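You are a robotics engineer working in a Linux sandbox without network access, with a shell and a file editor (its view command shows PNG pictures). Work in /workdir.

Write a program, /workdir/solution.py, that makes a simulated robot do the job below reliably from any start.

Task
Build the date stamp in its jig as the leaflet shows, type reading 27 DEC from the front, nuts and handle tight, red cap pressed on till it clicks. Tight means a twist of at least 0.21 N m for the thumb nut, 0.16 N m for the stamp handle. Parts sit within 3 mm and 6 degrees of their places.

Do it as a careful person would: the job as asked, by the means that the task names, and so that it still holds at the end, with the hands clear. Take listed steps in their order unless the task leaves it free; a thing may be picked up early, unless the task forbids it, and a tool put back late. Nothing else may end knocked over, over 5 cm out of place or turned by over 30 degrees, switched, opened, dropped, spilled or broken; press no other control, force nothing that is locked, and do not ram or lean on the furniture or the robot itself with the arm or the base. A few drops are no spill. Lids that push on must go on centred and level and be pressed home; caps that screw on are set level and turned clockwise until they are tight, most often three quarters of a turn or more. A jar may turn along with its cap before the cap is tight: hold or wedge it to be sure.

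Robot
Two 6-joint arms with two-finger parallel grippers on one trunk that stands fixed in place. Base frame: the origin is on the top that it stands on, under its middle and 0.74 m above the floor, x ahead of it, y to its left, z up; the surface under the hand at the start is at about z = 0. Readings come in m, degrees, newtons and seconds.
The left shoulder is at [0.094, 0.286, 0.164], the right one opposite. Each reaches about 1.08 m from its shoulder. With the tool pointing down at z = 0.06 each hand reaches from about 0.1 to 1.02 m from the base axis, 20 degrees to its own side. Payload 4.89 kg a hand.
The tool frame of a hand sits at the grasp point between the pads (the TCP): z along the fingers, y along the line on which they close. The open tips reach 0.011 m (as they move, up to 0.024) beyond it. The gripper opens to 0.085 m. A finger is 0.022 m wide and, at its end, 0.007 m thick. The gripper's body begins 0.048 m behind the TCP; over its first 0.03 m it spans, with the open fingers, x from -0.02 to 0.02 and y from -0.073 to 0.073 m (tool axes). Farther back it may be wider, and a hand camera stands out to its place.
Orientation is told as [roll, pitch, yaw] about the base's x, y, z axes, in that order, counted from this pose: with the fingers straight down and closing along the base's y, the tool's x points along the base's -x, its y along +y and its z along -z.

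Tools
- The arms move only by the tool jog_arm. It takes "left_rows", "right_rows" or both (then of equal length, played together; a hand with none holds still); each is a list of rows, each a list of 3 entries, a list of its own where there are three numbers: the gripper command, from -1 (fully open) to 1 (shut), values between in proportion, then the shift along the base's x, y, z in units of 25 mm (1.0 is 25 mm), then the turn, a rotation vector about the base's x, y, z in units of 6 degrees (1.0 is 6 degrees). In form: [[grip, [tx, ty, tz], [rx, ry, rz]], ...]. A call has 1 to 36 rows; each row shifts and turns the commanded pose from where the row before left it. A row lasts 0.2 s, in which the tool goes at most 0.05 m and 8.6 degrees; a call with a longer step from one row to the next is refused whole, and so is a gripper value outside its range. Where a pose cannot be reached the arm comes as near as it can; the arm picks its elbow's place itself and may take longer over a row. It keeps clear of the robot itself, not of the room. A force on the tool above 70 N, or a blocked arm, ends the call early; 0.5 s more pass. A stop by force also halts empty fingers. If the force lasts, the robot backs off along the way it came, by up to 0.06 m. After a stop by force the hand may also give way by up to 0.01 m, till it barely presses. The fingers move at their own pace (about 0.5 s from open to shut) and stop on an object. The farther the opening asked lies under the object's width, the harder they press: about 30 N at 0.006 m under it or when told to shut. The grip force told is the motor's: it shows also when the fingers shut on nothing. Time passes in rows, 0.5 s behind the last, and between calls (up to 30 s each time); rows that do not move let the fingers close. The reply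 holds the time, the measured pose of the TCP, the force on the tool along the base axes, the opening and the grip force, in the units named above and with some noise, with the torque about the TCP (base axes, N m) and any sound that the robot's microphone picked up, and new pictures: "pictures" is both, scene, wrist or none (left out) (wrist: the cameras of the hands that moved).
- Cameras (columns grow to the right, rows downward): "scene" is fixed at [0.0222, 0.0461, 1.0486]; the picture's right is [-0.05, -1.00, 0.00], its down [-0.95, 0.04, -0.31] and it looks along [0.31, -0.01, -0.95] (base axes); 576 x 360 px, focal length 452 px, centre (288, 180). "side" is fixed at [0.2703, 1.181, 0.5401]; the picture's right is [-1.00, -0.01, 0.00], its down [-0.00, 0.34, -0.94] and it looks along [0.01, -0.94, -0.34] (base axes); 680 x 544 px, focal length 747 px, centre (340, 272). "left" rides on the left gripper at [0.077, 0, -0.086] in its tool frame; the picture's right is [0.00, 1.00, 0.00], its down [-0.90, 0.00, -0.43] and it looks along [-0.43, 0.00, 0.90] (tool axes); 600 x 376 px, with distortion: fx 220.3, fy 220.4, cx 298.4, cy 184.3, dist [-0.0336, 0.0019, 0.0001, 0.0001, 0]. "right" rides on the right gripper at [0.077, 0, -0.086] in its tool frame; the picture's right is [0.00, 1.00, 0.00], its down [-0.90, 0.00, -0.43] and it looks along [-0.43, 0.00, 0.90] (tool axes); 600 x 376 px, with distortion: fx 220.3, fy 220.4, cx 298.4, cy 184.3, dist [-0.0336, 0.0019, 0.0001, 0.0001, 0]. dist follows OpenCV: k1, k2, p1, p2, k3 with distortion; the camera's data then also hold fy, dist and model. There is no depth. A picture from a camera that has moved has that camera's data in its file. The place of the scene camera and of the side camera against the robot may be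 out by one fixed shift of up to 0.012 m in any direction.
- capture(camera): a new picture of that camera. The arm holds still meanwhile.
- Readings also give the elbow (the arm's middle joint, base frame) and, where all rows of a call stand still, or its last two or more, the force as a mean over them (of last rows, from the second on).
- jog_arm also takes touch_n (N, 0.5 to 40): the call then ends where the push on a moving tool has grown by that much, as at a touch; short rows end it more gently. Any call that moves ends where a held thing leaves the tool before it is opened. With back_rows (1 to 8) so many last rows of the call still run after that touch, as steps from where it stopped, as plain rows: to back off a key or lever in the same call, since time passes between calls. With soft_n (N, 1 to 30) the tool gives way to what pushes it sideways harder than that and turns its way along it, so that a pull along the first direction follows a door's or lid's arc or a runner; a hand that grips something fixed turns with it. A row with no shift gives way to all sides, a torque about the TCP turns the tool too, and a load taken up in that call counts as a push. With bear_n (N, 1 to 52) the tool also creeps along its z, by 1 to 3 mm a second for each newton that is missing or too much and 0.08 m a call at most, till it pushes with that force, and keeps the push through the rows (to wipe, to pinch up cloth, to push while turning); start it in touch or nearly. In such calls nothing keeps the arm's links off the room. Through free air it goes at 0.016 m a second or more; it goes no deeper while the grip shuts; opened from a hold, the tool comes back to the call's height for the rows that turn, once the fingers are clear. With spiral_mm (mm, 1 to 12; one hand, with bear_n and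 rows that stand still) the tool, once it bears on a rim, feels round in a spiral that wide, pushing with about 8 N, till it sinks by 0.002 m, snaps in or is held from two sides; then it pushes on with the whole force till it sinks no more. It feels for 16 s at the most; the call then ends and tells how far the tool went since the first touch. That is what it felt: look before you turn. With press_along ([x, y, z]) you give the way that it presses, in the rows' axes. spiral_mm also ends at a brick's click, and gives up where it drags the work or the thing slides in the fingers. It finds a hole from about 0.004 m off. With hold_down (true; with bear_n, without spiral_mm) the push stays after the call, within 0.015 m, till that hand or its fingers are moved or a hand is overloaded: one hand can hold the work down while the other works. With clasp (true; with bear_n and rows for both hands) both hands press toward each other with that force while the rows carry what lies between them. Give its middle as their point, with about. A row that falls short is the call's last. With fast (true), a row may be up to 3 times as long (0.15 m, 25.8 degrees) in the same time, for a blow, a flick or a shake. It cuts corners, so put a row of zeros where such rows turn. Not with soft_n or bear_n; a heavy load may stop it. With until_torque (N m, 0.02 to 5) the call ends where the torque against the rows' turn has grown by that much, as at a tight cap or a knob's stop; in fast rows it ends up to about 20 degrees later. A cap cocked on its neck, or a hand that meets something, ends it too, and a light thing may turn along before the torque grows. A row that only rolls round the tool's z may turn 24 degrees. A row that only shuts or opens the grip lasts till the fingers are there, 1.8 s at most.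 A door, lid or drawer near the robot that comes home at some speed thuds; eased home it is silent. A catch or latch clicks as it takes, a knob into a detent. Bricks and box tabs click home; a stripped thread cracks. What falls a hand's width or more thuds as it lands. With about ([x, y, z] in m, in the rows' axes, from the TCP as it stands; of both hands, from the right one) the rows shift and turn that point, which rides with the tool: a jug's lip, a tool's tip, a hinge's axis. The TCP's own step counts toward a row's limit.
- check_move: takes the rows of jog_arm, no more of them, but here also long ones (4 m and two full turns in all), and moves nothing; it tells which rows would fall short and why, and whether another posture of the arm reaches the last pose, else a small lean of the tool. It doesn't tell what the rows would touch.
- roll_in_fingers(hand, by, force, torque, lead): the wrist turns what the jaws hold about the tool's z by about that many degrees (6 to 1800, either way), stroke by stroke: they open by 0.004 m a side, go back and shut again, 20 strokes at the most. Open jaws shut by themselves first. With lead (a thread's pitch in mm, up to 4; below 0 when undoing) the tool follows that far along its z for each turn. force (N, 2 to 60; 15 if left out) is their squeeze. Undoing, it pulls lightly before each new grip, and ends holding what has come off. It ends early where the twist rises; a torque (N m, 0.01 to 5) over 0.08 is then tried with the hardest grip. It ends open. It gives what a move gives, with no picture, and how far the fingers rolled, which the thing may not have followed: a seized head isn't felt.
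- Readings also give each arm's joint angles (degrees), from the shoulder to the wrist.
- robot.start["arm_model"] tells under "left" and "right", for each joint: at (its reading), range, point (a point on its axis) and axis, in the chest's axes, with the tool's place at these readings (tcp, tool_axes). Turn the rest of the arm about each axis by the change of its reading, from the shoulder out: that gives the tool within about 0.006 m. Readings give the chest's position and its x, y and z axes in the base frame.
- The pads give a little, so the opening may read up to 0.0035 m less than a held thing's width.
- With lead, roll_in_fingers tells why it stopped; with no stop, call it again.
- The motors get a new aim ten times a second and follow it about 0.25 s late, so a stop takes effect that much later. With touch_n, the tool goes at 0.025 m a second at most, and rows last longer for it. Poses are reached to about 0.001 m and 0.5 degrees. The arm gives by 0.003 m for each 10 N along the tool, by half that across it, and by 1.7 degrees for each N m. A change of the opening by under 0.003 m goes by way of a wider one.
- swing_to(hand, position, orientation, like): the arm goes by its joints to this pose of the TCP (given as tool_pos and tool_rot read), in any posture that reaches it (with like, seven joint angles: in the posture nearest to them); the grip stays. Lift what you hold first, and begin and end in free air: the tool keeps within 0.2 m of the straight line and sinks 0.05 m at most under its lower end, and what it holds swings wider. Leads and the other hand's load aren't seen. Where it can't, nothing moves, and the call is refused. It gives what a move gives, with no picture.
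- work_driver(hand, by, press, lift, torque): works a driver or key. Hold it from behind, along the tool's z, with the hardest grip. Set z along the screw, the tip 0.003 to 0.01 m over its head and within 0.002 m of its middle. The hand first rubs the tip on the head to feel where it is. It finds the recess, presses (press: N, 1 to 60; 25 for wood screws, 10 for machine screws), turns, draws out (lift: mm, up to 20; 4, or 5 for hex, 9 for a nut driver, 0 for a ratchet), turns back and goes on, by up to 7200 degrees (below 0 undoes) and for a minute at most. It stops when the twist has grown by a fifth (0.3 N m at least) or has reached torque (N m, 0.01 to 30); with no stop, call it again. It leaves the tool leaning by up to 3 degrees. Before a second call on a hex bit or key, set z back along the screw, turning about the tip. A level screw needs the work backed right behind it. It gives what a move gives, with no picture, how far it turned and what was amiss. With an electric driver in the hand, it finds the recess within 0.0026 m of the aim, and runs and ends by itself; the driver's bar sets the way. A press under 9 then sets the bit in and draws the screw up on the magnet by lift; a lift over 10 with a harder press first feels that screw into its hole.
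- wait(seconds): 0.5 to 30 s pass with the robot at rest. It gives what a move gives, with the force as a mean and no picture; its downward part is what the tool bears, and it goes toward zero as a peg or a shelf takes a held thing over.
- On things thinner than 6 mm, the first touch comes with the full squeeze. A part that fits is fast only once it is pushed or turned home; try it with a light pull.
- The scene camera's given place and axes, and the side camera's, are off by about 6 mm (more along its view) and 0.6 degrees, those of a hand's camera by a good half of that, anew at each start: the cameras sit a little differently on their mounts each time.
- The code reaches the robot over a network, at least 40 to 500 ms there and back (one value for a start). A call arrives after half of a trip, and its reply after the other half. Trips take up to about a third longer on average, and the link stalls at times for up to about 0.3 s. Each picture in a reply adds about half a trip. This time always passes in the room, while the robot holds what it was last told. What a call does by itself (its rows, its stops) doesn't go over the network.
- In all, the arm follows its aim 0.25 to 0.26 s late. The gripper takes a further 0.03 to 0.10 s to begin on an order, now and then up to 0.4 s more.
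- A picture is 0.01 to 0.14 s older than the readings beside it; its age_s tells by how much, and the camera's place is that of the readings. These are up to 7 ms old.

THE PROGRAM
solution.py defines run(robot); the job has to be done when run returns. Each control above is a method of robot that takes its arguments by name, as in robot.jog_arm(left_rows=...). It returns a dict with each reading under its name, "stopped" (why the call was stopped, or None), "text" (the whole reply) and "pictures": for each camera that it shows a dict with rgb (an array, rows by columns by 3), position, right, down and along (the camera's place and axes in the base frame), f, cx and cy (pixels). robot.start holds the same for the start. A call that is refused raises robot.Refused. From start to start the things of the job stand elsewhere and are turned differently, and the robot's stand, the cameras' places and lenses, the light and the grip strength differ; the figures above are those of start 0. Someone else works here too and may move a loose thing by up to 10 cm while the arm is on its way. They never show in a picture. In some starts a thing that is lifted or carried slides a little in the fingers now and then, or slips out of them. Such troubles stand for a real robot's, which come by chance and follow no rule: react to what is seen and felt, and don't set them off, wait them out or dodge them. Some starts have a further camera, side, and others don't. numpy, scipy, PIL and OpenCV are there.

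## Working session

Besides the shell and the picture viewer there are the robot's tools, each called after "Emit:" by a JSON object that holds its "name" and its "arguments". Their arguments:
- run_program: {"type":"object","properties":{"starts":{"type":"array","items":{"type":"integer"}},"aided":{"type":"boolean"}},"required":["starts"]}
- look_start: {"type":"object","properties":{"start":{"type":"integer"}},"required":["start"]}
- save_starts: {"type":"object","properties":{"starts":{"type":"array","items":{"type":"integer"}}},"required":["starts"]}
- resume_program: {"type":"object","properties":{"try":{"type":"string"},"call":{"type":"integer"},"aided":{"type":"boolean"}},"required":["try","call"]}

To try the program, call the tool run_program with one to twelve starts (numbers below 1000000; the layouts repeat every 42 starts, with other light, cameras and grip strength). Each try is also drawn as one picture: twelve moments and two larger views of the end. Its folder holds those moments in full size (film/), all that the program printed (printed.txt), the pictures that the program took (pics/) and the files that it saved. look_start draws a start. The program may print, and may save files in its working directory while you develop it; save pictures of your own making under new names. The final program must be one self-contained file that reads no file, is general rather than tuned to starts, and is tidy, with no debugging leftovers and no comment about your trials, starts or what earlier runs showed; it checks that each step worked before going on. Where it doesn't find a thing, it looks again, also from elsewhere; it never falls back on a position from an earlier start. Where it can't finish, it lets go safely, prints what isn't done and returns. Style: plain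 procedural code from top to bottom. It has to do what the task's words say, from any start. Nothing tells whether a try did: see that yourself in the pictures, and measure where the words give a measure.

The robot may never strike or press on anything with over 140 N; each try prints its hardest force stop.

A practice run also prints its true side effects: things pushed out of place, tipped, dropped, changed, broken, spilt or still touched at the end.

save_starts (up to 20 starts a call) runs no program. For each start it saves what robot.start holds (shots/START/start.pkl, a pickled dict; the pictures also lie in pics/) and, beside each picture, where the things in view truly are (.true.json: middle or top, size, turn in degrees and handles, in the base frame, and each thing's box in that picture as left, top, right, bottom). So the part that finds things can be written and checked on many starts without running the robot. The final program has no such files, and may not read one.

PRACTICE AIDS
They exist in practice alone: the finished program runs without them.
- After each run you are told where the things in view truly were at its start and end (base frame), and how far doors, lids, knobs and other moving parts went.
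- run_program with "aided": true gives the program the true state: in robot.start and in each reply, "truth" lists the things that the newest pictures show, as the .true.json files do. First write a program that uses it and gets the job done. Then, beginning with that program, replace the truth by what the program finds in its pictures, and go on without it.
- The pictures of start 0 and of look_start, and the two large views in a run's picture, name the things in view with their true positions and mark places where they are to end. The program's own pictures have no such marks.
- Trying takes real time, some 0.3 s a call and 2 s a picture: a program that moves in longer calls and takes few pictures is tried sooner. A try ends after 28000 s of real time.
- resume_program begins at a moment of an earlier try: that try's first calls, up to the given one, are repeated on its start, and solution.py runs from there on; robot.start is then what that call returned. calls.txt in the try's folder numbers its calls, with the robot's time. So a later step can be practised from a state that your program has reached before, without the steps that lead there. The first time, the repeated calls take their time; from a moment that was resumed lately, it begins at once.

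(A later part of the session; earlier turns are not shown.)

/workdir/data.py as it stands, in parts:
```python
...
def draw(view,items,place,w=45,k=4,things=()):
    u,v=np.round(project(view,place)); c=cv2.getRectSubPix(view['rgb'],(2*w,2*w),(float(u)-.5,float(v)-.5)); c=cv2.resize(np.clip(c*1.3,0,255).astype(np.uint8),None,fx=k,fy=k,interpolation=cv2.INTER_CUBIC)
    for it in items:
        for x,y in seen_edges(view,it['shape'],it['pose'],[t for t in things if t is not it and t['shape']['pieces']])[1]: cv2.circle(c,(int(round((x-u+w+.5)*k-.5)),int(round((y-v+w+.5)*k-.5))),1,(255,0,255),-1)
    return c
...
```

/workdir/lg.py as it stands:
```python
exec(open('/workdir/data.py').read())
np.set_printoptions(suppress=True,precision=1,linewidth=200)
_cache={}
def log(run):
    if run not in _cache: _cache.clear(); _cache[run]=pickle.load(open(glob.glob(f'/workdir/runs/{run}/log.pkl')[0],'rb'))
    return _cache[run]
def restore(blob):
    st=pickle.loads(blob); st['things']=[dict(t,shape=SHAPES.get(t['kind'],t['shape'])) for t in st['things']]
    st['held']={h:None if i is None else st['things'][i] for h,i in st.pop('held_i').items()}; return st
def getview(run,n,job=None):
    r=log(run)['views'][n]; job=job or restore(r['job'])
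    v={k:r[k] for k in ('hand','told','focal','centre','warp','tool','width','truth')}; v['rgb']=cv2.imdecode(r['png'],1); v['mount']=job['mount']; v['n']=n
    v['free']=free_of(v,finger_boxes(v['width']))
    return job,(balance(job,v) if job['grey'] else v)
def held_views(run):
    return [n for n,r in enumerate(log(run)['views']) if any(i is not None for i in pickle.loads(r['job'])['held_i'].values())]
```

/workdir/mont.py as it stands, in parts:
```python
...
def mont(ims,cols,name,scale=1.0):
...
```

```bash
cd /workdir; cat runs/016_start26/log.txt | cut -c1-220 | head -190
```

```text
[60 56s] calibrate 0.23 n=18 [(array([-1.6, -1.8,  9.9]), array([-0.5, -0.3, -0. ])), (array([ 2.7,  0.2, -0.9]), array([-0.6,  0.2,  0. ]))]
[60 56s] survey cpu 19 {'left': 676, 'right': -580, 'back': 750} views 18
[60 56s]        jig at [359.8  45.   14. ] tilt 0 s0.00  ERR [-0.2 -0.  -0. ] tilt 0
[60 56s]        frame at [359.9  44.8  50.5] tilt 0 s0.00  ERR [-0.1 -0.2  2.5] tilt 0 dyaw 0.1
[60 56s]        board at [ 360.  -235.4   10.5] tilt 0 s0.67  ERR [ 0.  -0.4 -0.5] tilt 0
[60 56s]        case at [370.5 275.3  13. ] tilt 0 s0.57  ERR [-0.5  0.3  0. ] tilt 0
[60 56s]        leaflet at [ 636.9 -219.8  132.5] tilt 0 s0.54  ERR [-2.1 -3.8 -0.5] tilt 0
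[60 56s]        handle at [ 330.1 -265.3   44.8] tilt 0 s0.59  ERR [ 0.1 -0.3 -0.2] tilt 0
[60 56s]        cap at [ 330.1 -323.2   15.5] tilt 0 s0.90  ERR [ 0.1 -0.2 -0.5] tilt 0
[60 56s]        nut at [ 329.9 -205.2   15.5] tilt 0 s0.84  ERR [-0.1 -0.2 -0.5] tilt 0
[60 56s]        nut at [ 342.8 -155.3   15.5] tilt 0 s0.78  ERR [-0.2 -0.3 -0.5] tilt 0
[60 56s]        plate at [469.6 -98.   11. ] tilt 0 s0.59  ERR [-0.4 -0.  -0. ] tilt 0 dyaw 0.6
[60 56s]        blockE at [334.  222.2  26.1] tilt 0 s0.84 m0.92  ERR [-0.   0.2  0.1] tilt 0 dyaw 0.8
[60 56s]        block5 at [393.4 214.9  26.4] tilt 0 s0.79 m0.92  ERR [-0.6 -0.1  0.4] tilt 0 dyaw 1.1
[60 56s]        blockN at [402.5 290.4  26.3] tilt 0 s0.77 m0.87  ERR [-0.5 -0.6  0.3] tilt 0 dyaw 0.8
[60 56s]        blockC at [347.3 335.1  26.3] tilt 0 s0.76 m0.91  ERR [ 0.3 -0.9  0.3] tilt 0 dyaw 0.9
[60 56s]        block2 at [366.9 408.5  20. ] tilt 0 s0.75 m0.89  ERR [-0.1 -0.5 -0. ] tilt 0 dyaw 0.1
[60 56s]        blockD at [398.  252.8  26.2] tilt 0 s0.73 m0.87  ERR [-0.  -0.2  0.2] tilt 0 dyaw 1.0
[60 56s]        block7 at [270.3 158.8  20. ] tilt 0 s0.67 m0.92  ERR [ 0.3 -0.2 -0. ] tilt 0 dyaw 0.6
[60 56s]        blockN at [339.3 249.6  34.1] tilt 90 s0.51 m0.46  ERR [  0.3 -10.4   8.1] tilt 0 dyaw -90.0
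[60 56s] ==== install type block 2 real 56 cpu 19
[60 56s]  plan cpu 0.1 left direct=True plain=True w24 open42 cost-0.1 lean 0 roll 3 grip [ 0.   0.  47.8]
[66 77s]  sight v[18, 19] block2 at [366.7 409.   20. ] tilt 0 s0.71 m0.92  ERR [-0.3  0.  -0. ] tilt 0 dyaw 0.5 cpu 0.3
[66 77s]  plan cpu 0.0 left direct=True plain=True w24 open42 cost-0.3 lean 0 roll 4 grip [ 0.   0.  47.8]
[70 80s]  confirm block2 at [366.8 409.   20. ] tilt 0 s0.72 m0.94  ERR [-0.2 -0.  -0. ] tilt 0 dyaw 0.3
[73 85s]   settle n1 [-0.4  0.4 -0.8] [-0.  -0.1  0.1]
[75 86s]  grasp width 24.1 in_hand [-0.3  0.  46.9]
[79 93s]   load v22 shift [0. 0. 0.] turn [0. 0. 0.]  ERR [-0.3 -0.1  6. ] tilt 0 dyaw -0.1 Fz 0.6
[79 93s]   aim [  2.3  -2.1 -55. ] base [360.   44.8   0. ]  ERR [-0.  -0.2  2.5] tilt 0 dyaw -0.1
[84 100s]   settle n4 [ 0.   0.4 -0.8] [ 0.3  0.3 -0. ]
[85 100s]   load v23 shift [0. 0. 0.] turn [0. 0. 0.]  ERR [-0.   0.3  6.2] tilt 0 dyaw -0.1 Fz 0.1
[85 100s]   aim [  0.1  -0.4 -24.2] base [360.1  44.7   0. ]  ERR [ 0.1 -0.3  2.5] tilt 0 dyaw -0.1
[91 107s]   settle n5 [ 0.3  0.2 -0. ] [-0.2  0.4  0. ]
[92 107s]    stop jog_arm {'touch_n': 8} stopped in row 12 (left hand): the force on the tool changed by as much as  heard None F [-0.8, 1.1, 0.1] Tz 0.0 z 67.1  
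[92 110s]   started False [0.5 6.2 0.4]
[92 110s]   started False [0.5 6.2 0.4]
[94 112s]   load v24 shift [0. 0. 0.] turn [0. 0. 0.]  ERR [-0.   0.3  6.4] tilt 0 dyaw -0.1 Fz 0.9
[94 112s]   aim [ -0.5   0.3 -27.4] base [360.5  44.7   0. ]  ERR [-0.5 -0.3  2.5] tilt 0 dyaw -0.1
[98 117s]   settle n3 [-0.2  0.2 -0. ] [-0.3 -0.2 -0. ]
[99 117s]    stop jog_arm {'touch_n': 8} stopped in row 12 (left hand): the force on the tool changed by as much as  heard None F [0.4, 0.0, 0.3] Tz -0.02 z 67.1  
[99 120s]   started False [0.5 6.2 0.3]
[99 120s]   started False [0.5 6.2 0.3]
[101 122s]   load v25 shift [0. 0. 0.] turn [0. 0. 0.]  ERR [ 0.1 -0.3  6.6] tilt 0 dyaw -0.1 Fz -0.5
[101 122s]   aim [ -0.5  -0.1 -28.6] base [360.4  44.7   0. ]  ERR [-0.6 -0.3  2.5] tilt 0 dyaw -0.1
[105 126s]   settle n3 [ 0.3 -0.  -0.2] [ 0.2  0.2 -0. ]
[106 126s]    stop jog_arm {'touch_n': 8} stopped in row 11 (left hand): the force on the tool changed by as much as  heard None F [0.9, -0.5, -0.2] Tz -0.01 z 66.9  
[106 129s]   started False [1.  6.  0.3]
[106 129s]   started False [1.  6.  0.3]
[108 131s]   load v26 shift [0. 0. 0.] turn [0. 0. 0.]  ERR [-0.3  0.3  6.3] tilt 0 dyaw -0.1 Fz -0.3
[108 131s]   aim [  0.4  -0.5 -28.3] base [360.3  44.7   0. ]  ERR [ 0.3 -0.3  2.5] tilt 0 dyaw 0.1
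[109 132s]   settle n0 [ 0.1 -0.1  0.2] [-0.4 -0.3 -0.3]
[110 132s]    stop jog_arm {'touch_n': 8} stopped in row 12 (left hand): the force on the tool changed by as much as  heard None F [-0.1, 0.5, 1.5] Tz 0.01 z 67.1  
[110 135s]   started False [0.5 6.2 0.5]
[110 135s]   started False [0.5 6.2 0.5]
[112 138s]  lower_onto False
[115 139s]   load v27 shift [0. 0. 0.] turn [0. 0. 0.]  ERR [ 0.4 -0.1  6.2] tilt 0 dyaw -0.0 Fz 0.3
[117 141s]    stop jog_arm {'touch_n': 4} stopped in row 7 (left hand): the force on the tool changed by as much as w heard None F [0.6, -0.1, 0.3] Tz 0.01 z 53.0  
[120 146s]  set_down [238.2  70.6  94.6] cpu 0.1
[120 146s]  plan cpu 0.1 left direct=True plain=True w24 open42 cost-0.3 lean 0 roll 133 grip [ 0.   0.  47.8]
[126 150s]  sight v[28, 29] block2 at [239.7  70.7  20. ] tilt 0 s0.61 m0.90  ERR [-0.3  0.7 -0. ] tilt 0 dyaw 0.4 cpu 1.9
[126 150s]  plan cpu 0.0 left direct=True plain=True w24 open42 cost-0.3 lean 0 roll 133 grip [ 0.   0.  47.8]
[130 154s]  confirm block2 at [239.7  70.7  20. ] tilt 0 s0.65 m0.93  ERR [-0.3  0.7 -0. ] tilt 0 dyaw 0.4
[133 160s]   settle n1 [-0.6  0.   1.5] [-0.2 -0.4 -0.3]
[135 161s]  grasp width 23.8 in_hand [-0.1  0.  49.5]
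[139 165s]   load v32 shift [0. 0. 0.] turn [0. 0. 0.]  ERR [-0.1  0.1 -0.4] tilt 1 dyaw 0.1 Fz 0.2
[139 165s]   aim [ -0.2  -0.3 -54.6] base [360.7  44.7   0. ]  ERR [-0.3 -0.3  2.5] tilt 0 dyaw -0.1
[140 167s]   settle n0 [-0.  -0.1 -0.5] [0.  0.  0.2]
[141 167s]   load v33 shift [0. 0. 0.] turn [0. 0. 0.]  ERR [-0.3 -0.3 -0.5] tilt 1 dyaw 0.1 Fz 0.1
[141 167s]   aim [ -0.    0.1 -24.5] base [360.6  44.8   0. ]  ERR [-0.4 -0.2  2.5] tilt 0 dyaw -0.1
[144 171s]   settle n2 [-0.2  0.   0.2] [-0.1  0.   0.2]
[145 171s]    stop jog_arm {'touch_n': 8} stopped in row 14 (left hand): the force on the tool changed by as much as  heard None F [0.0, 0.3, 0.7] Tz 0.0 z 63.5  
[145 174s]   started True [ 0.5 -0.   0.2]
[145 174s]   started True [ 0.5 -0.   0.2]
[145 174s]  lower_onto True
[154 181s]  sits_right v[34, 35] True [0.2 0.2 0. ]  ERR [-0.2  0.9  0. ] tilt 0 dyaw -0.1
[154 181s] ==== install type block 7 real 129 cpu 23
[154 181s]  plan cpu 0.0 left direct=True plain=True w24 open42 cost-0.3 lean 0 roll 103 grip [ 0.   0.  47.8]
[160 185s]  sight v[36, 37] block7 at [270.5 159.4  20. ] tilt 0 s0.64 m0.91  ERR [ 0.5  0.4 -0. ] tilt 0 dyaw 0.4 cpu 0.3
[160 185s]  plan cpu 0.0 left direct=True plain=True w24 open42 cost-0.3 lean 0 roll 103 grip [ 0.   0.  47.8]
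[164 188s]  confirm block7 at [270.4 159.5  20. ] tilt 0 s0.65 m0.93  ERR [ 0.4  0.5 -0. ] tilt 0 dyaw 0.4
[166 192s]   settle n0 [ 0.5  0.  -0.6] [-0.1 -0.3  0.1]
[168 193s]  grasp width 24.0 in_hand [ 0.2  0.  47.3]
[172 201s]   load v40 shift [0. 0. 0.] turn [0. 0. 0.]  ERR [-0.1  0.1  0.1] tilt 0 dyaw -0.3 Fz 0.5
[172 201s]   aim [  1.6   1.2 -55.1] base [360.5  45.3   0. ]  ERR [-0.5  0.3  2.5] tilt 0 dyaw -0.1
[180 212s]   settle n7 [-0.2 -0.   0.6] [ 0.   0.  -0.1]
[181 212s]   load v41 shift [0. 0. 0.] turn [0. 0. 0.]  ERR [ 0.3 -0.7 -0.4] tilt 0 dyaw -0.2 Fz -0.5
[181 212s]   aim [  0.2   0.3 -25.6] base [360.4  45.7   0. ]  ERR [-0.6  0.7  2.5] tilt 0 dyaw -0.1
[184 216s]   settle n2 [ 0.2 -0.2 -0.1] [ 0.   0.  -0.1]
[185 216s]    stop jog_arm {'touch_n': 8} stopped in row 14 (left hand): the force on the tool changed by as much as  heard None F [0.5, 0.3, -0.3] Tz 0.0 z 61.1  
[185 219s]   started True [ 0.4 -0.2  0.1]
[185 219s]   started True [ 0.4 -0.2  0.1]
[185 219s]  lower_onto True
[194 226s]  sits_right v[42, 43] True [0.6 0.5 0.1]  ERR [-0.   0.1  0. ] tilt 0 dyaw 0.1
[194 226s] ==== install type block D real 158 cpu 24
[194 226s]  plan cpu 0.1 left direct=True plain=True w24 open42 cost-0.3 lean 0 roll -90 grip [ 0.   0.  47.8]
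[200 231s]  sight v[44, 45] blockD at [398.1 253.   25.2] tilt 0 s0.77 m0.91  ERR [ 0.1 -0.  -0.8] tilt 0 dyaw -0.3 cpu 0.3
[200 231s]  plan cpu 0.1 left direct=True plain=True w24 open42 cost-0.2 lean 0 roll -92 grip [ 0.   0.  47.8]
[204 235s]  confirm blockD at [398.  253.1  25.3] tilt 0 s0.79 m0.93  ERR [-0.   0.1 -0.7] tilt 0 dyaw 0.0
[206 238s]   settle n0 [ 0.6  0.1 -1.5] [-0.2  0.   0.3]
[208 240s]  grasp width 24.0 in_hand [-0.2  0.  46.5]
[212 246s]   load v48 shift [0. 0. 0.] turn [0. 0. 0.]  ERR [ 0.1 -0.5 -0.7] tilt 0 dyaw -0.2 Fz -0.7
[212 246s]   aim [  1.1   0.5 -54.3] base [360.2  45.9   0. ]  ERR [ 0.2 -0.1  2.5] tilt 0 dyaw 0.1
[220 256s]   settle n7 [ 0.  -0.1 -0.1] [0.2 0.  0.2]
[221 256s]   load v49 shift [0. 0. 0.] turn [0. 0. 0.]  ERR [ 0.2 -0.1 -1.1] tilt 0 dyaw 0.3 Fz 1.1
[221 256s]   aim [ -0.1  -0.  -24.9] base [360.1  45.8   0. ]  ERR [ 0.1 -0.2  2.5] tilt 0 dyaw 0.1
[222 257s]   settle n0 [-0.   0.2 -0.1] [-0.3  0.  -0.3]
[223 257s]    stop jog_arm {'touch_n': 8} stopped in row 14 (left hand): the force on the tool changed by as much as  heard None F [0.3, -0.2, -0.3] Tz -0.02 z 60.0  
[223 261s]   started True [ 0.1 -0.5  0.4]
[223 261s]   started True [ 0.1 -0.5  0.4]
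[223 261s]  lower_onto True
[232 268s]  sits_right v[50, 51] True [0.6 0.2 0.6]  ERR [-0.   0.3  0. ] tilt 0 dyaw -0.5
[232 268s] ==== install type block E real 185 cpu 25
[232 268s]  plan cpu 0.1 left direct=True plain=True w24 open42 cost-0.3 lean 0 roll -84 grip [ 0.   0.  47.8]
[238 272s]  sight v[52, 53] blockE at [334.1 223.2  26. ] tilt 0 s0.77 m0.88  ERR [ 0.1  0.2 -0. ] tilt 0 dyaw 0.6 cpu 0.3
[238 272s]  plan cpu 0.1 left direct=True plain=True w24 open42 cost-0.3 lean 0 roll -84 grip [ 0.   0.  47.8]
[242 275s]  confirm blockE at [334.1 223.2  26.1] tilt 0 s0.79 m0.91  ERR [0.1 0.2 0.1] tilt 0 dyaw 0.6
[245 280s]   settle n1 [-0.1 -0.4 -0.4] [-0.  -0.1  0.1]
[247 282s]  grasp width 24.0 in_hand [ 0.4  0.  47.5]
[251 287s]   load v56 shift [0. 0. 0.] turn [0. 0. 0.]  ERR [-0.1 -0.   0.2] tilt 0 dyaw 0.1 Fz 0.5
[251 287s]   aim [ -0.7  -2.1 -56.2] base [360.2  45.8   0. ]  ERR [ 0.2 -0.2  2.5] tilt 0 dyaw -0.1
[255 293s]   settle n3 [-0.2 -0.3  0.3] [ 0.  -0.1  0.3]
[256 293s]   load v57 shift [0. 0. 0.] turn [0. 0. 0.]  ERR [0.  0.5 0.3] tilt 0 dyaw 0.2 Fz 0.5
[256 293s]   aim [  0.5   0.1 -25.3] base [360.6  45.7   0. ]  ERR [ 0.6 -0.3  2.5] tilt 0 dyaw -0.1
[261 299s]   settle n4 [ 0.3 -0.1 -0.2] [-0.  -0.1 -0.2]
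[262 299s]    stop jog_arm {'touch_n': 8} stopped in row 14 (left hand): the force on the tool changed by as much as  heard None F [0.0, 0.6, 0.6] Tz 0.0 z 61.4  
[262 303s]   started True [ 0.6 -0.1  0.2]
[262 303s]   started True [ 0.6 -0.1  0.2]
[262 303s]  lower_onto True
[271 310s]  sits_right v[58, 59] True [0.  0.4 0.8]  ERR [-0.5  0.7  0. ] tilt 0 dyaw -0.9
[271 310s] ==== install type block C real 211 cpu 26
[271 310s]  plan cpu 0.1 left direct=True plain=True w24 open42 cost-0.3 lean 0 roll -106 grip [ 0.   0.  47.8]
[277 315s]  sight v[60, 61] blockC at [347.1 336.3  25.6] tilt 0 s0.78 m0.90  ERR [ 0.1  0.3 -0.4] tilt 0 dyaw 0.2 cpu 0.2
[277 315s]  plan cpu 0.0 left direct=True plain=True w24 open42 cost-0.3 lean 0 roll -107 grip [ 0.   0.  47.8]
[281 318s]  confirm blockC at [347.2 336.3  25.6] tilt 0 s0.81 m0.92  ERR [ 0.2  0.3 -0.4] tilt 0 dyaw 0.5
[285 324s]   settle n2 [ 0.1 -0.3  0.5] [-0.1  0.  -0.2]
[287 325s]  grasp width 24.0 in_hand [ 0.4  0.  48.3]
[291 332s]   load v64 shift [0. 0. 0.] turn [0. 0. 0.]  ERR [ 0.5 -1.1  2.3] tilt 0 dyaw 0.1 Fz -0.3
[291 332s]   aim [  1.1  -0.3 -55.3] base [360.7  45.7   0. ]  ERR [-0.3  0.7  2.5] tilt 0 dyaw -0.0
[297 340s]   settle n5 [-0.2  0.3 -0.4] [ 0.4 -0.3  0.1]
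[298 340s]   load v65 shift [0. 0. 0.] turn [0. 0. 0.]  ERR [-0.4  0.1  1.6] tilt 0 dyaw 0.1 Fz 0.0
[298 340s]   aim [  0.2  -0.2 -24.6] base [360.7  45.7   0. ]  ERR [-0.3  0.7  2.5] tilt 0 dyaw 0.0
[299 341s]   settle n0 [-0.2  0.2 -0.4] [-0.1  0.3  0.1]
[300 341s]    stop jog_arm {'touch_n': 8} stopped in row 13 (left hand): the force on the tool changed by as much as  heard None F [0.3, -0.5, 0.5] Tz -0.01 z 64.8  
[300 344s]   started True [0.4 2.5 0.3]
[300 344s]   started True [0.4 2.5 0.3]
[300 344s]  lower_onto True
[309 351s]  sits_right v[66, 67] True [0.8 0.8 0.5]  ERR [0.2 0.3 0. ] tilt 0 dyaw -0.5
[315 357s]  sits_right v[68, 69] True [ 0.3 -0.3  0.5]  ERR [-0.2  0.4  0. ] tilt 0 dyaw -0.4
[315 357s]  sits_right v[68, 69] True [ 0.5 -0.2  0.1]  ERR [-0.5  0.2  0. ] tilt 0 dyaw 0.1
[315 357s]  sits_right v[68, 69] True [ 0.9 -0.3  0.4]  ERR [-0.1  0.1  0. ] tilt 0 dyaw -0.4
[315 357s]  sits_right v[68, 69] True [ 0.3 -0.3  0.6]  ERR [-0.5  0.5  0. ] tilt 0 dyaw 0.5
[315 357s]  sits_right v[68, 69] True [ 0.5 -0.1  0.1]  ERR [0.4 0.2 0. ] tilt 0 dyaw 0.1
[315 357s] ==== install top plate real 239 cpu 28
[315 357s]  plan cpu 0.3 right direct=True plain=True w28 open46 cost-0.1 lean 0 roll 44 grip [ 0.   0.  25.1]
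[323 366s]  sight v[70, 71] plate at [469.7 -98.   10.6] tilt 0 s0.80  ERR [-0.3  0.  -0.4] tilt 0 dyaw 0.5 cpu 0.4
[323 366s]  plan cpu 0.1 right direct=True plain=True w28 open46 cost-0.2 lean 0 roll 44 grip [ 0.   0.  25.1]
[327 370s]  confirm plate at [469.9 -98.   10.8] tilt 0 s0.77  ERR [-0.1 -0.  -0.2] tilt 0 dyaw 0.5
[330 375s]   settle n1 [-0.2 -0.5 -0.4] [-0.1  0.  -0.2]
[332 376s]  grasp width 27.8 in_hand [-0.4  0.  24.8]
[336 381s]   load v74 shift [0. 0. 0.] turn [0. 0. 0.]  ERR [-0.2  0.3  0.3] tilt 0 dyaw -0.0 Fz -1.8
[336 381s]   aim [  0.8  -2.6 -56.8] base [360.6  45.7   0. ]  ERR [ 0.6 -0.3  2.5] tilt 0 dyaw -0.1
[342 390s]   settle n5 [-0.2 -0.3 -0.8] [-0.  -0.2 -0. ]
[343 390s]   load v75 shift [0. 0. 0.] turn [0. 0. 0.]  ERR [ 0.5 -0.6  0.7] tilt 0 dyaw -0.1 Fz -1.5
[343 390s]   aim [  0.3   0.3 -26.2] base [360.7  45.7   0. ]  ERR [ 0.7 -0.3  2.5] tilt 0 dyaw 0.2
[351 399s]   settle n7 [0.8 0.7 1.4] [ 0.  -0.1  0.1]
[352 403s]   started True [0.2 0.3 0.1]
[352 403s]   started True [0.2 0.3 0.1]
[352 403s]  lower_onto True
[361 410s]  sits_right v[76, 77] True [0.7 1.  0.3]  ERR [-0.5 -1.  -0.5] tilt 0 dyaw 0.4
[361 410s] ==== install left thumb nut real 271 cpu 29
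[361 410s]  plan cpu 0.4 right direct=True plain=True w28 open46 cost-0.3 lean 0 roll 65 grip [ 0.   0.  29.1]
[367 416s]  sight v[78, 79] nut at [ 342.7 -155.1   15.5] tilt 0 s0.77  ERR [-0.3 -0.1 -0.5] tilt 0 cpu 0.1
[367 416s]  plan cpu 0.4 right direct=True plain=True w28 open46 cost-0.3 lean 0 roll 81 grip [ 0.   0.  29.1]
[371 419s]  confirm nut at [ 342.8 -155.    15.5] tilt 0 s0.77  ERR [-0.2 -0.  -0.5] tilt 0
[373 423s]   settle n0 [-0.7 -0.1  0.7] [-0.1  0.2 -0.1]
[375 424s]  grasp width 27.5 in_hand [ 0.2  0.  29.8]
[376 424s]    stop jog_arm {'touch_n': 15} stopped in row 7 (right hand): the held thing left the tool; the commanded  heard None F [0.4, 0.3, -0.3] Tz 0.02 z 68.9  
[387 437s] search_near cpu 0 [ 342.4 -154.8   46.6] ['nut at [ 329.9 -205.2   15.5] tilt 0 s0.84', 'nut at [ 343.8 -154.3   15.5] tilt 0 s0.85']
[387 437s]  plan cpu 0.5 right direct=True plain=True w28 open46 cost-0.3 lean 0 roll -45 grip [ 0.   0.  29.1]
[393 442s]  sight v[85, 86] nut at [ 343.7 -154.1   15.5] tilt 0 s0.75  ERR [-0.3 -0.1 -0.5] tilt 0 cpu 0.1
[393 442s]  plan cpu 0.6 right direct=True plain=True w28 open46 cost-0.2 lean 0 roll -41 grip [ 0.   0.  29.1]
[397 445s]  confirm nut at [ 343.7 -154.2   15.5] tilt 0 s0.73  ERR [-0.3 -0.2 -0.5] tilt 0
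[397 445s]  grasp None
[397 445s]  plan cpu 0.4 right direct=True plain=True w28 open46 cost-0.2 lean 0 roll -84 grip [ 0.   0.  29.1]
[403 450s]  sight v[88, 89] nut at [ 329.9 -205.    15.5] tilt 0 s0.74  ERR [-0.1 -0.  -0.5] tilt 0 cpu 0.1
[403 450s]  plan cpu 0.3 right direct=True plain=True w28 open46 cost-0.3 lean 0 roll -85 grip [ 0.   0.  29.1]
[407 453s]  confirm nut at [ 330.  -205.1   15.5] tilt 0 s0.75  ERR [ 0.  -0.1 -0.5] tilt 0
[410 458s]   settle n1 [ 0.1 -0.3  0.4] [-0.1  0.1  0.3]
[412 460s]  grasp width 25.9 in_hand [ 0.4  0.  29.6]
[416 465s]   load v92 shift [0. 0. 0.] turn [0. 0. 0.]  ERR [-0.  -0.3 -0.2] tilt 1 Fz -0.6
```

```bash
cd /workdir; cat runs/016_start26/log.txt | cut -c1-220 | sed -n 190,330p
```

```text
[416 465s]   load v92 shift [0. 0. 0.] turn [0. 0. 0.]  ERR [-0.  -0.3 -0.2] tilt 1 Fz -0.6
[416 465s]   aim [ -0.2  -0.2 -47.3] base [360.6  45.5   0. ]  ERR [-0.4  0.5  2.5] tilt 0 dyaw -0.0
[418 469s]   settle n1 [-0.2 -0.   0.2] [-0.1 -0.1 -0.1]
[419 469s]   load v93 shift [0. 0. 0.] turn [0. 0. 0.]  ERR [-0.5 -0.6 -0.3] tilt 1 Fz -0.8
[419 469s]   aim [  0.2  -0.1 -19.2] base [360.7  45.3   0. ]  ERR [-0.3  0.3  2.5] tilt 0 dyaw -0.0
[420 470s]   settle n0 [-0.2  0.1  0.3] [-0.1 -0.1 -0.1]
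[421 470s]    stop jog_arm {'touch_n': 4} stopped in row 9 (right hand): the force on the tool changed by as much as  heard None F [-0.8, 0.9, 0.7] Tz -0.01 z 97.7  
[421 472s]   started True [0.3 6.1 0.3]
[421 472s]   started True [0.3 6.1 0.3]
[421 472s]  lower_onto True
[421 472s]   free_roll 1 12 roll -151 151.1
[421 472s]   free_roll -1 300 roll -151 151.1
[454 567s]    stop jog_arm {'until_torque': 0.08} stopped in row 24 (right hand): the torque grew by the amount asked; the co heard None F [-1.3, 0.1, 0.2] Tz -0.08 z 90.4  
[455 573s]    stop roll_in_fingers {'hand': 'right', 'by': 540, 'lead': 1.0, 'torque': 0.28} the twist at the wrist rose to the torque asked for heard None F [-0.4, 0.0, 0.5] Tz 0.02 z 90.2  320.0
[455 620s]  screw_home True
[463 626s]  sits_right v[94, 95] True [ 0.7 -1.7  0. ]  ERR [-0.6 -0.3  1.5] tilt 0
[463 626s] ==== install right thumb nut real 461 cpu 34
[463 626s]  plan cpu 0.3 right direct=True plain=True w28 open46 cost-0.3 lean 0 roll 105 grip [ 0.   0.  29.1]
[469 631s]  sight v[96, 97] nut at [ 343.9 -154.3   15.5] tilt 0 s0.79  ERR [-0.1 -0.3 -0.5] tilt 0 cpu 0.2
[469 631s]  plan cpu 0.2 right direct=True plain=True w28 open46 cost-0.3 lean 0 roll 105 grip [ 0.   0.  29.1]
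[473 634s]  confirm nut at [ 343.8 -154.2   15.5] tilt 0 s0.80  ERR [-0.2 -0.2 -0.5] tilt 0
[476 639s]   settle n1 [ 0.2 -0.   0.7] [-0.2 -0.  -0. ]
[478 640s]  grasp width 26.0 in_hand [-0.1  0.  30.1]
[482 649s]   load v100 shift [0. 0. 0.] turn [0. 0. 0.]  ERR [ 0.2  0.2 -0.4] tilt 0 Fz -0.1
[482 649s]   aim [ -1.2  -1.9 -49.1] base [360.4  45.3   0. ]  ERR [0.4 0.3 2.5] tilt 0 dyaw -0.2
[485 654s]   settle n2 [ 0.  -0.4  0.3] [ 0.1 -0.3  0.2]
[486 654s]   load v101 shift [0. 0. 0.] turn [0. 0. 0.]  ERR [ 0.2 -0.1 -0.2] tilt 0 Fz 2.2
[486 654s]   aim [ -0.1   0.3 -19.3] base [360.5  45.2   0. ]  ERR [0.5 0.2 2.5] tilt 0 dyaw -0.3
[487 655s]   settle n0 [ 0.2 -0.2  0.2] [-0.3  0.1 -0.1]
[488 655s]    stop jog_arm {'touch_n': 4} stopped in row 2 (right hand): the force on the tool changed by as much as  heard None F [-0.4, 0.0, 1.0] Tz 0.0 z 111.1  
[488 656s]   started False [ 0.5 19.   0.3]
[489 673s]   started False [ 0.7 18.2  0.1]
[491 674s]   load v102 shift [0. 0. 0.] turn [0. 0. 0.]  ERR [ 0.4  0.3 -0.5] tilt 2 Fz 0.8
[491 674s]   aim [  0.4   0.6 -19. ] base [360.2  45.1   0. ]  ERR [0.2 1.1 2.5] tilt 0 dyaw -0.2
[492 675s]   settle n0 [-0.1 -0.2 -0. ] [0.4 0.1 0. ]
[493 675s]    stop jog_arm {'touch_n': 4} stopped in row 3 (right hand): the force on the tool changed by as much as  heard None F [0.2, 0.2, 0.7] Tz 0.01 z 111.1  
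[493 676s]   started False [ 0.8 19.   0.4]
[494 694s]   started False [ 1.6 17.9  0.6]
[496 694s]   load v103 shift [0. 0. 0.] turn [0. 0. 0.]  ERR [-0.   0.  -0.2] tilt 4 Fz -0.8
[496 694s]   aim [ -0.1   1.2 -19.3] base [360.8  45.    0. ]  ERR [-0.2  0.   2.5] tilt 0 dyaw 0.0
[502 702s]   settle n5 [-0.3  0.2 -0.4] [ 0.2 -0.4  0.1]
[503 702s]    stop jog_arm {'touch_n': 4} stopped in row 3 (right hand): the force on the tool changed by as much as  heard None F [0.0, -0.9, -0.1] Tz 0.01 z 110.7  
[503 703s]   started False [ 0.2 18.6  0.4]
[504 720s]   started False [ 3.  17.6  0.4]
[506 721s]   load v104 shift [0. 0. 0.] turn [0. 0. 0.]  ERR [ 0.5  0.8 -0.4] tilt 5 Fz -1.1
[506 721s]   aim [ -1.2  -1.8 -19.1] base [360.2  44.9   0. ]  ERR [1.2 0.9 2.5] tilt 0 dyaw -0.0
[507 722s]   settle n0 [-0.2 -0.3 -0.6] [0.2 0.2 0.2]
[508 722s]    stop jog_arm {'touch_n': 4} stopped in row 3 (right hand): the force on the tool changed by as much as  heard None F [1.0, 0.0, 1.1] Tz 0.03 z 110.3  
[508 723s]   started False [ 0.6 18.2  0.2]
[509 741s]   started False [ 1.8 17.7  0.4]
[511 742s]  lower_onto False
[514 744s]   load v105 shift [0. 0. 0.] turn [0. 0. 0.]  ERR [-0.   0.3 -0.3] tilt 5 Fz -1.0
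[516 746s]    stop jog_arm {'touch_n': 4} stopped in row 11 (right hand): the force on the tool changed by as much as heard None F [0.2, 0.4, 0.9] Tz -0.02 z 30.1  
[519 752s]  set_down [240.3 -31.2  60. ] cpu 0.2
[519 752s]  plan cpu 0.2 right direct=True plain=True w28 open46 cost-0.3 lean 0 roll -157 grip [ 0.   0.  29.1]
[525 756s]  sight v[106, 107] nut at [240.5 -31.7   7.5] tilt 0 s0.79  ERR [ 0.5 -0.7 -0.5] tilt 0 cpu 0.1
[525 756s]  plan cpu 0.2 right direct=True plain=True w28 open46 cost-0.3 lean 0 roll -159 grip [ 0.   0.  29.1]
[529 758s]  confirm nut at [240.5 -31.6   7.5] tilt 0 s0.78  ERR [ 0.5 -0.6 -0.5] tilt 0
[533 764s]   settle n2 [ 0.3 -0.1  0.6] [-0.2 -0.2 -0.1]
[535 766s]  grasp width 26.3 in_hand [-0.3  0.  28.8]
[538 770s] lower_onto raised the nut slipped out of the fingers
[539 770s]    stop jog_arm {} stopped in row 2 (right hand): the held thing left the tool; the commanded  heard None F [-0.1, 0.2, 0.4] Tz -0.01 z 141.4  
[549 779s] search_near cpu 0 [360.7 -37.8 116.4] ['nut at [366.  -31.3  87.1] tilt 0 s0.72']
[549 779s]  plan cpu 0.2 right direct=True plain=True w28 open46 cost-0.3 lean 0 roll -38 grip [ 0.   0.  29.1]
[555 784s]  sight v[113, 114] nut at [366.2 -31.3  87.5] tilt 0 s0.64  ERR [ 0.2  0.7 -0.5] tilt 7 cpu 0.1
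[555 784s]  plan cpu 0.2 right direct=True plain=True w28 open46 cost-0.3 lean 0 roll -38 grip [ 0.   0.  29.1]
[559 786s]  confirm nut at [366.2 -31.2  87. ] tilt 0 s0.65  ERR [ 0.2  0.8 -1. ] tilt 7
[559 786s]  grasp None
[559 786s]  plan cpu 0.2 right direct=True plain=True w28 open46 cost-0.3 lean 0 roll -32 grip [ 0.   0.  29.1]
[565 790s]  sight v[116, 117] nut at [366.  -31.2  87.3] tilt 0 s0.65  ERR [-0.   0.8 -0.7] tilt 7 cpu 0.1
[565 790s]  plan cpu 0.2 right direct=True plain=True w28 open46 cost-0.3 lean 0 roll -35 grip [ 0.   0.  29.1]
[569 793s]  confirm nut at [366.  -31.2  87.1] tilt 0 s0.66  ERR [ 0.   0.8 -0.9] tilt 7
[571 796s]   settle n0 [-0.3  0.1  0.1] [ 0.3 -0.1 -0.1]
[573 798s]  grasp width 28.4 in_hand [-0.7  0.  29.4]
[573 798s]   started False [ 8.4 17.6  0. ]
[577 805s]   load v120 shift [0. 0. 0.] turn [0. 0. 0.]  ERR [ 0.1 -0.6 -0.9] tilt 6 Fz -0.3
[577 805s]   aim [ -0.3  -1.7 -48.6] base [359.9  44.8   0. ]  ERR [-0.1  0.8  2.5] tilt 0 dyaw -0.0
[579 808s]   settle n1 [0.2 0.1 0.6] [0.4 0.2 0.1]
[580 808s]   load v121 shift [0. 0. 0.] turn [0. 0. 0.]  ERR [0.  0.  0.1] tilt 6 Fz 1.8
[580 808s]   aim [ -0.2  -0.2 -19.6] base [359.9  44.7   0. ]  ERR [-0.1  0.7  2.5] tilt 0 dyaw -0.0
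[585 814s]   settle n4 [ 0.1 -0.3 -0.7] [-0.1  0.1  0.1]
[586 814s]    stop jog_arm {'touch_n': 4} stopped in row 3 (right hand): the force on the tool changed by as much as  heard None F [0.0, -0.3, 0.6] Tz -0.01 z 109.3  
[586 815s]   started False [ 0.5 17.9  0.1]
[587 832s]   started False [ 2.2 16.1  0.4]
[589 833s]   load v122 shift [0. 0. 0.] turn [0. 0. 0.]  ERR [-0.3 -0.9 -2.7] tilt 7 Fz 0.5
[589 833s]   aim [  2.2  -0.6 -17.8] base [359.8  44.6   0. ]  ERR [-0.2  0.6  2.5] tilt 0 dyaw -0.0
[591 836s]   settle n1 [ 0.2 -0.3  0.4] [ 0.3 -0.2  0.1]
[592 836s]    stop jog_arm {'touch_n': 4} stopped in row 4 (right hand): the force on the tool changed by as much as  heard None F [-0.1, 1.0, 1.1] Tz -0.02 z 108.4  
[592 837s]   started False [ 0.6 17.   0.3]
[593 854s]   started False [ 1.9 14.9  0.3]
[595 855s]   load v123 shift [0. 0. 0.] turn [0. 0. 0.]  ERR [-1.3 -1.  -3.4] tilt 7 Fz -0.3
[595 855s]   aim [  2.5  -0.4 -18.1] base [360.1  44.4   0. ]  ERR [0.1 0.4 2.5] tilt 0 dyaw -0.0
[596 857s]   settle n0 [0.1 0.  0.2] [-0.3  0.5 -0.1]
[597 857s]    stop jog_arm {'touch_n': 4} stopped in row 5 (right hand): the force on the tool changed by as much as  heard None F [-0.6, 0.1, 1.4] Tz 0.02 z 106.8  
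[597 858s]   started False [ 1.5 15.4  0.4]
[598 875s]   started False [ 4.2 14.5  0. ]
[600 876s]   load v124 shift [0. 0. 0.] turn [0. 0. 0.]  ERR [-0.8 -1.6 -3.1] tilt 7 Fz -1.1
[600 876s]   aim [ -1.6  -3.2 -18.4] base [359.7  44.3   0. ]  ERR [-0.3  0.3  2.5] tilt 0 dyaw -0.0
[601 878s]   settle n0 [-0.1 -0.3  0.5] [ 0.   0.  -0.1]
[602 878s]    stop jog_arm {'touch_n': 4} stopped in row 4 (right hand): the force on the tool changed by as much as  heard None F [-0.1, 0.6, 0.6] Tz -0.01 z 107.1  
[602 879s]   started False [ 0.6 15.7  0. ]
[603 896s]   started False [ 3.4 14.6  0.2]
[605 898s]  lower_onto False
[608 900s]   load v125 shift [0. 0. 0.] turn [0. 0. 0.]  ERR [-0.3 -2.2 -2.8] tilt 7 Fz 0.0
[610 902s]    stop jog_arm {'touch_n': 4} stopped in row 13 (right hand): the force on the tool changed by as much as heard None F [0.7, -1.4, -1.4] Tz -0.02 z 27.0  
[613 908s]  set_down [241.8 -28.6  57.1] cpu 0.2
[613 908s]  plan cpu 0.3 right direct=True plain=True w28 open46 cost-0.3 lean 0 roll -156 grip [ 0.   0.  29.1]
[619 912s]  sight v[126, 127] nut at [241.6 -29.7   7.5] tilt 0 s0.78  ERR [-0.4 -0.7 -0.5] tilt 0 cpu 0.2
[619 912s]  plan cpu 0.2 right direct=True plain=True w28 open46 cost-0.3 lean 0 roll -160 grip [ 0.   0.  29.1]
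[623 915s]  confirm nut at [241.6 -29.6   7.5] tilt 0 s0.78  ERR [-0.4 -0.6 -0.5] tilt 0
[628 922s]   settle n3 [-0.1  0.1  0.1] [-0.5 -0.3  0. ]
[630 924s]  grasp width 26.0 in_hand [-0.1  0.  29.1]
[634 928s]   load v130 shift [0. 0. 0.] turn [0. 0. 0.]  ERR [ 0.1 -0.3 -0.6] tilt 0 Fz -0.2
[634 928s]   aim [  1.7   0.7 -47.9] base [359.9  44.2   0. ]  ERR [-0.1  0.2  2.5] tilt 0 dyaw 0.0
[639 935s]   settle n4 [-0.2 -0.3  0.3] [-0.3  0.3 -0. ]
[640 935s]   load v131 shift [0. 0. 0.] turn [0. 0. 0.]  ERR [-0.4 -0.2 -0.2] tilt 0 Fz 2.8
[640 935s]   aim [  0.3   0.1 -19.3] base [360.   44.1   0. ]  ERR [0.  0.1 2.5] tilt 0 dyaw -0.0
[641 936s]   settle n0 [-0.2 -0.2  0.3] [0.2 0.3 0. ]
[642 936s]    stop jog_arm {'touch_n': 4} stopped in row 3 (right hand): the force on the tool changed by as much as  heard None F [0.0, 0.8, 1.8] Tz 0.0 z 110.0  
[642 937s]   started False [ 0.9 18.9  0.3]
[643 954s]   started False [ 2.4 18.3  0.2]
[645 955s]   load v132 shift [0. 0. 0.] turn [0. 0. 0.]  ERR [ 0.  -0.6 -0.3] tilt 0 Fz -0.3
[645 955s]   aim [  0.8  -2.3 -19.2] base [359.9  43.9   0. ]  ERR [-0.1 -0.1  2.5] tilt 0 dyaw -0.1
[647 957s]   settle n1 [-0.   0.1  0.2] [-0.2 -0.1  0.2]
[648 957s]    stop jog_arm {'touch_n': 4} stopped in row 2 (right hand): the force on the tool changed by as much as  heard None F [-0.1, -0.4, 0.7] Tz -0.02 z 110.4  
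[648 958s]   started False [ 0.5 19.3  0.1]
[649 975s]   started False [ 2.8 18.6  0.3]
[651 976s]   load v133 shift [0. 0. 0.] turn [0. 0. 0.]  ERR [ 0.2 -0.3 -0. ] tilt 1 Fz 2.4
[651 976s]   aim [  2.4   2.2 -19.5] base [359.7  43.9   0. ]  ERR [-0.3 -0.1  2.5] tilt 0 dyaw -0.0
[654 980s]   settle n2 [-0.3  0.2 -0.2] [ 0.1 -0.2  0.3]
[655 980s]    stop jog_arm {'touch_n': 4} stopped in row 3 (right hand): the force on the tool changed by as much as  heard None F [0.6, 0.7, 2.2] Tz -0.01 z 110.0  
[655 981s]   started False [ 1.  18.9  0.3]
[656 998s]   started False [ 2.6 18.4  0.1]
[658 999s]   load v134 shift [0. 0. 0.] turn [0. 0. 0.]  ERR [-0.2 -0.8 -0.5] tilt 1 Fz 1.3
[658 999s]   aim [  0.9  -2.3 -19. ] base [359.7  43.8   0. ]  ERR [-0.3 -0.2  2.5] tilt 0 dyaw -0.0
[663 1006s]   settle n4 [-0.  -0.1  0.1] [ 0.1 -0.2 -0.2]
[664 1006s]    stop jog_arm {'touch_n': 4} stopped in row 3 (right hand): the force on the tool changed by as much as  heard None F [0.5, 0.4, 2.5] Tz -0.03 z 110.2  
[664 1007s]   started False [ 0.8 19.1  0.2]
[665 1024s]   started False [ 1.8 18.5  0.6]
[667 1026s]  lower_onto False
[670 1027s]   load v135 shift [0. 0. 0.] turn [0. 0. 0.]  ERR [ 0.2  0.2 -0.5] tilt 1 Fz -0.9
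```

View /workdir/runs/016_start26/film.png

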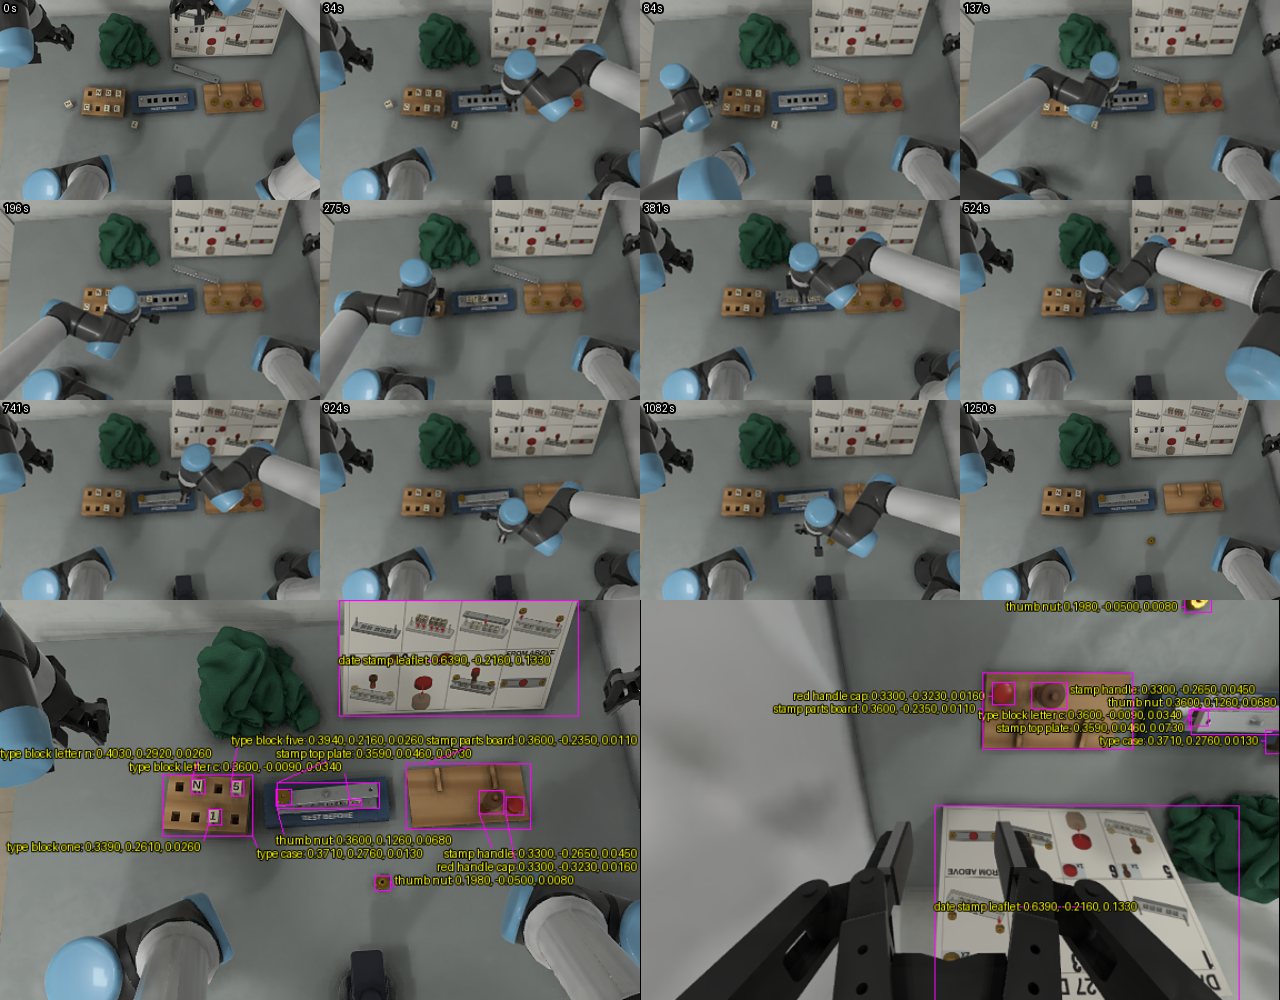

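```bash
cd /workdir; cat > t10.py <<'EOF'
exec(open('/workdir/lg.py').read())
run=sys.argv[1]; ims=[]
P=np.array(eval(sys.argv[2])); w=int(sys.argv[3]); k=int(sys.argv[4])
for n in sys.argv[5:]:
    job,v=getview(run,int(n)); ims.append(draw(v,[],P,w,k)); print(n,[(t['name'],t['centre'],t.get('tilt')) for t in v['truth'] if 'plate' in t['name'] or 'nut' in t['name']])
mont(ims,min(len(ims),1400//(2*w*k)),'a.png')
EOF
python3 t10.py 016_start26 "(360,45,60)" 170 2 76 77 94 95
```

```text
76 [('stamp top plate', [0.361, 0.046, 0.065], 0), ('thumb nut', [0.343, -0.155, 0.016], 0), ('thumb nut', [0.33, -0.205, 0.016], 0)]
77 [('stamp top plate', [0.361, 0.046, 0.065], 0), ('thumb nut', [0.343, -0.155, 0.016], 0), ('thumb nut', [0.33, -0.205, 0.016], 0)]
94 [('stamp top plate', [0.36, 0.046, 0.073], 8), ('thumb nut', [0.344, -0.154, 0.016], 0), ('thumb nut', [0.361, 0.127, 0.068], 0)]
95 [('stamp top plate', [0.36, 0.046, 0.073], 8), ('thumb nut', [0.344, -0.154, 0.016], 0), ('thumb nut', [0.361, 0.127, 0.068], 0)]
```

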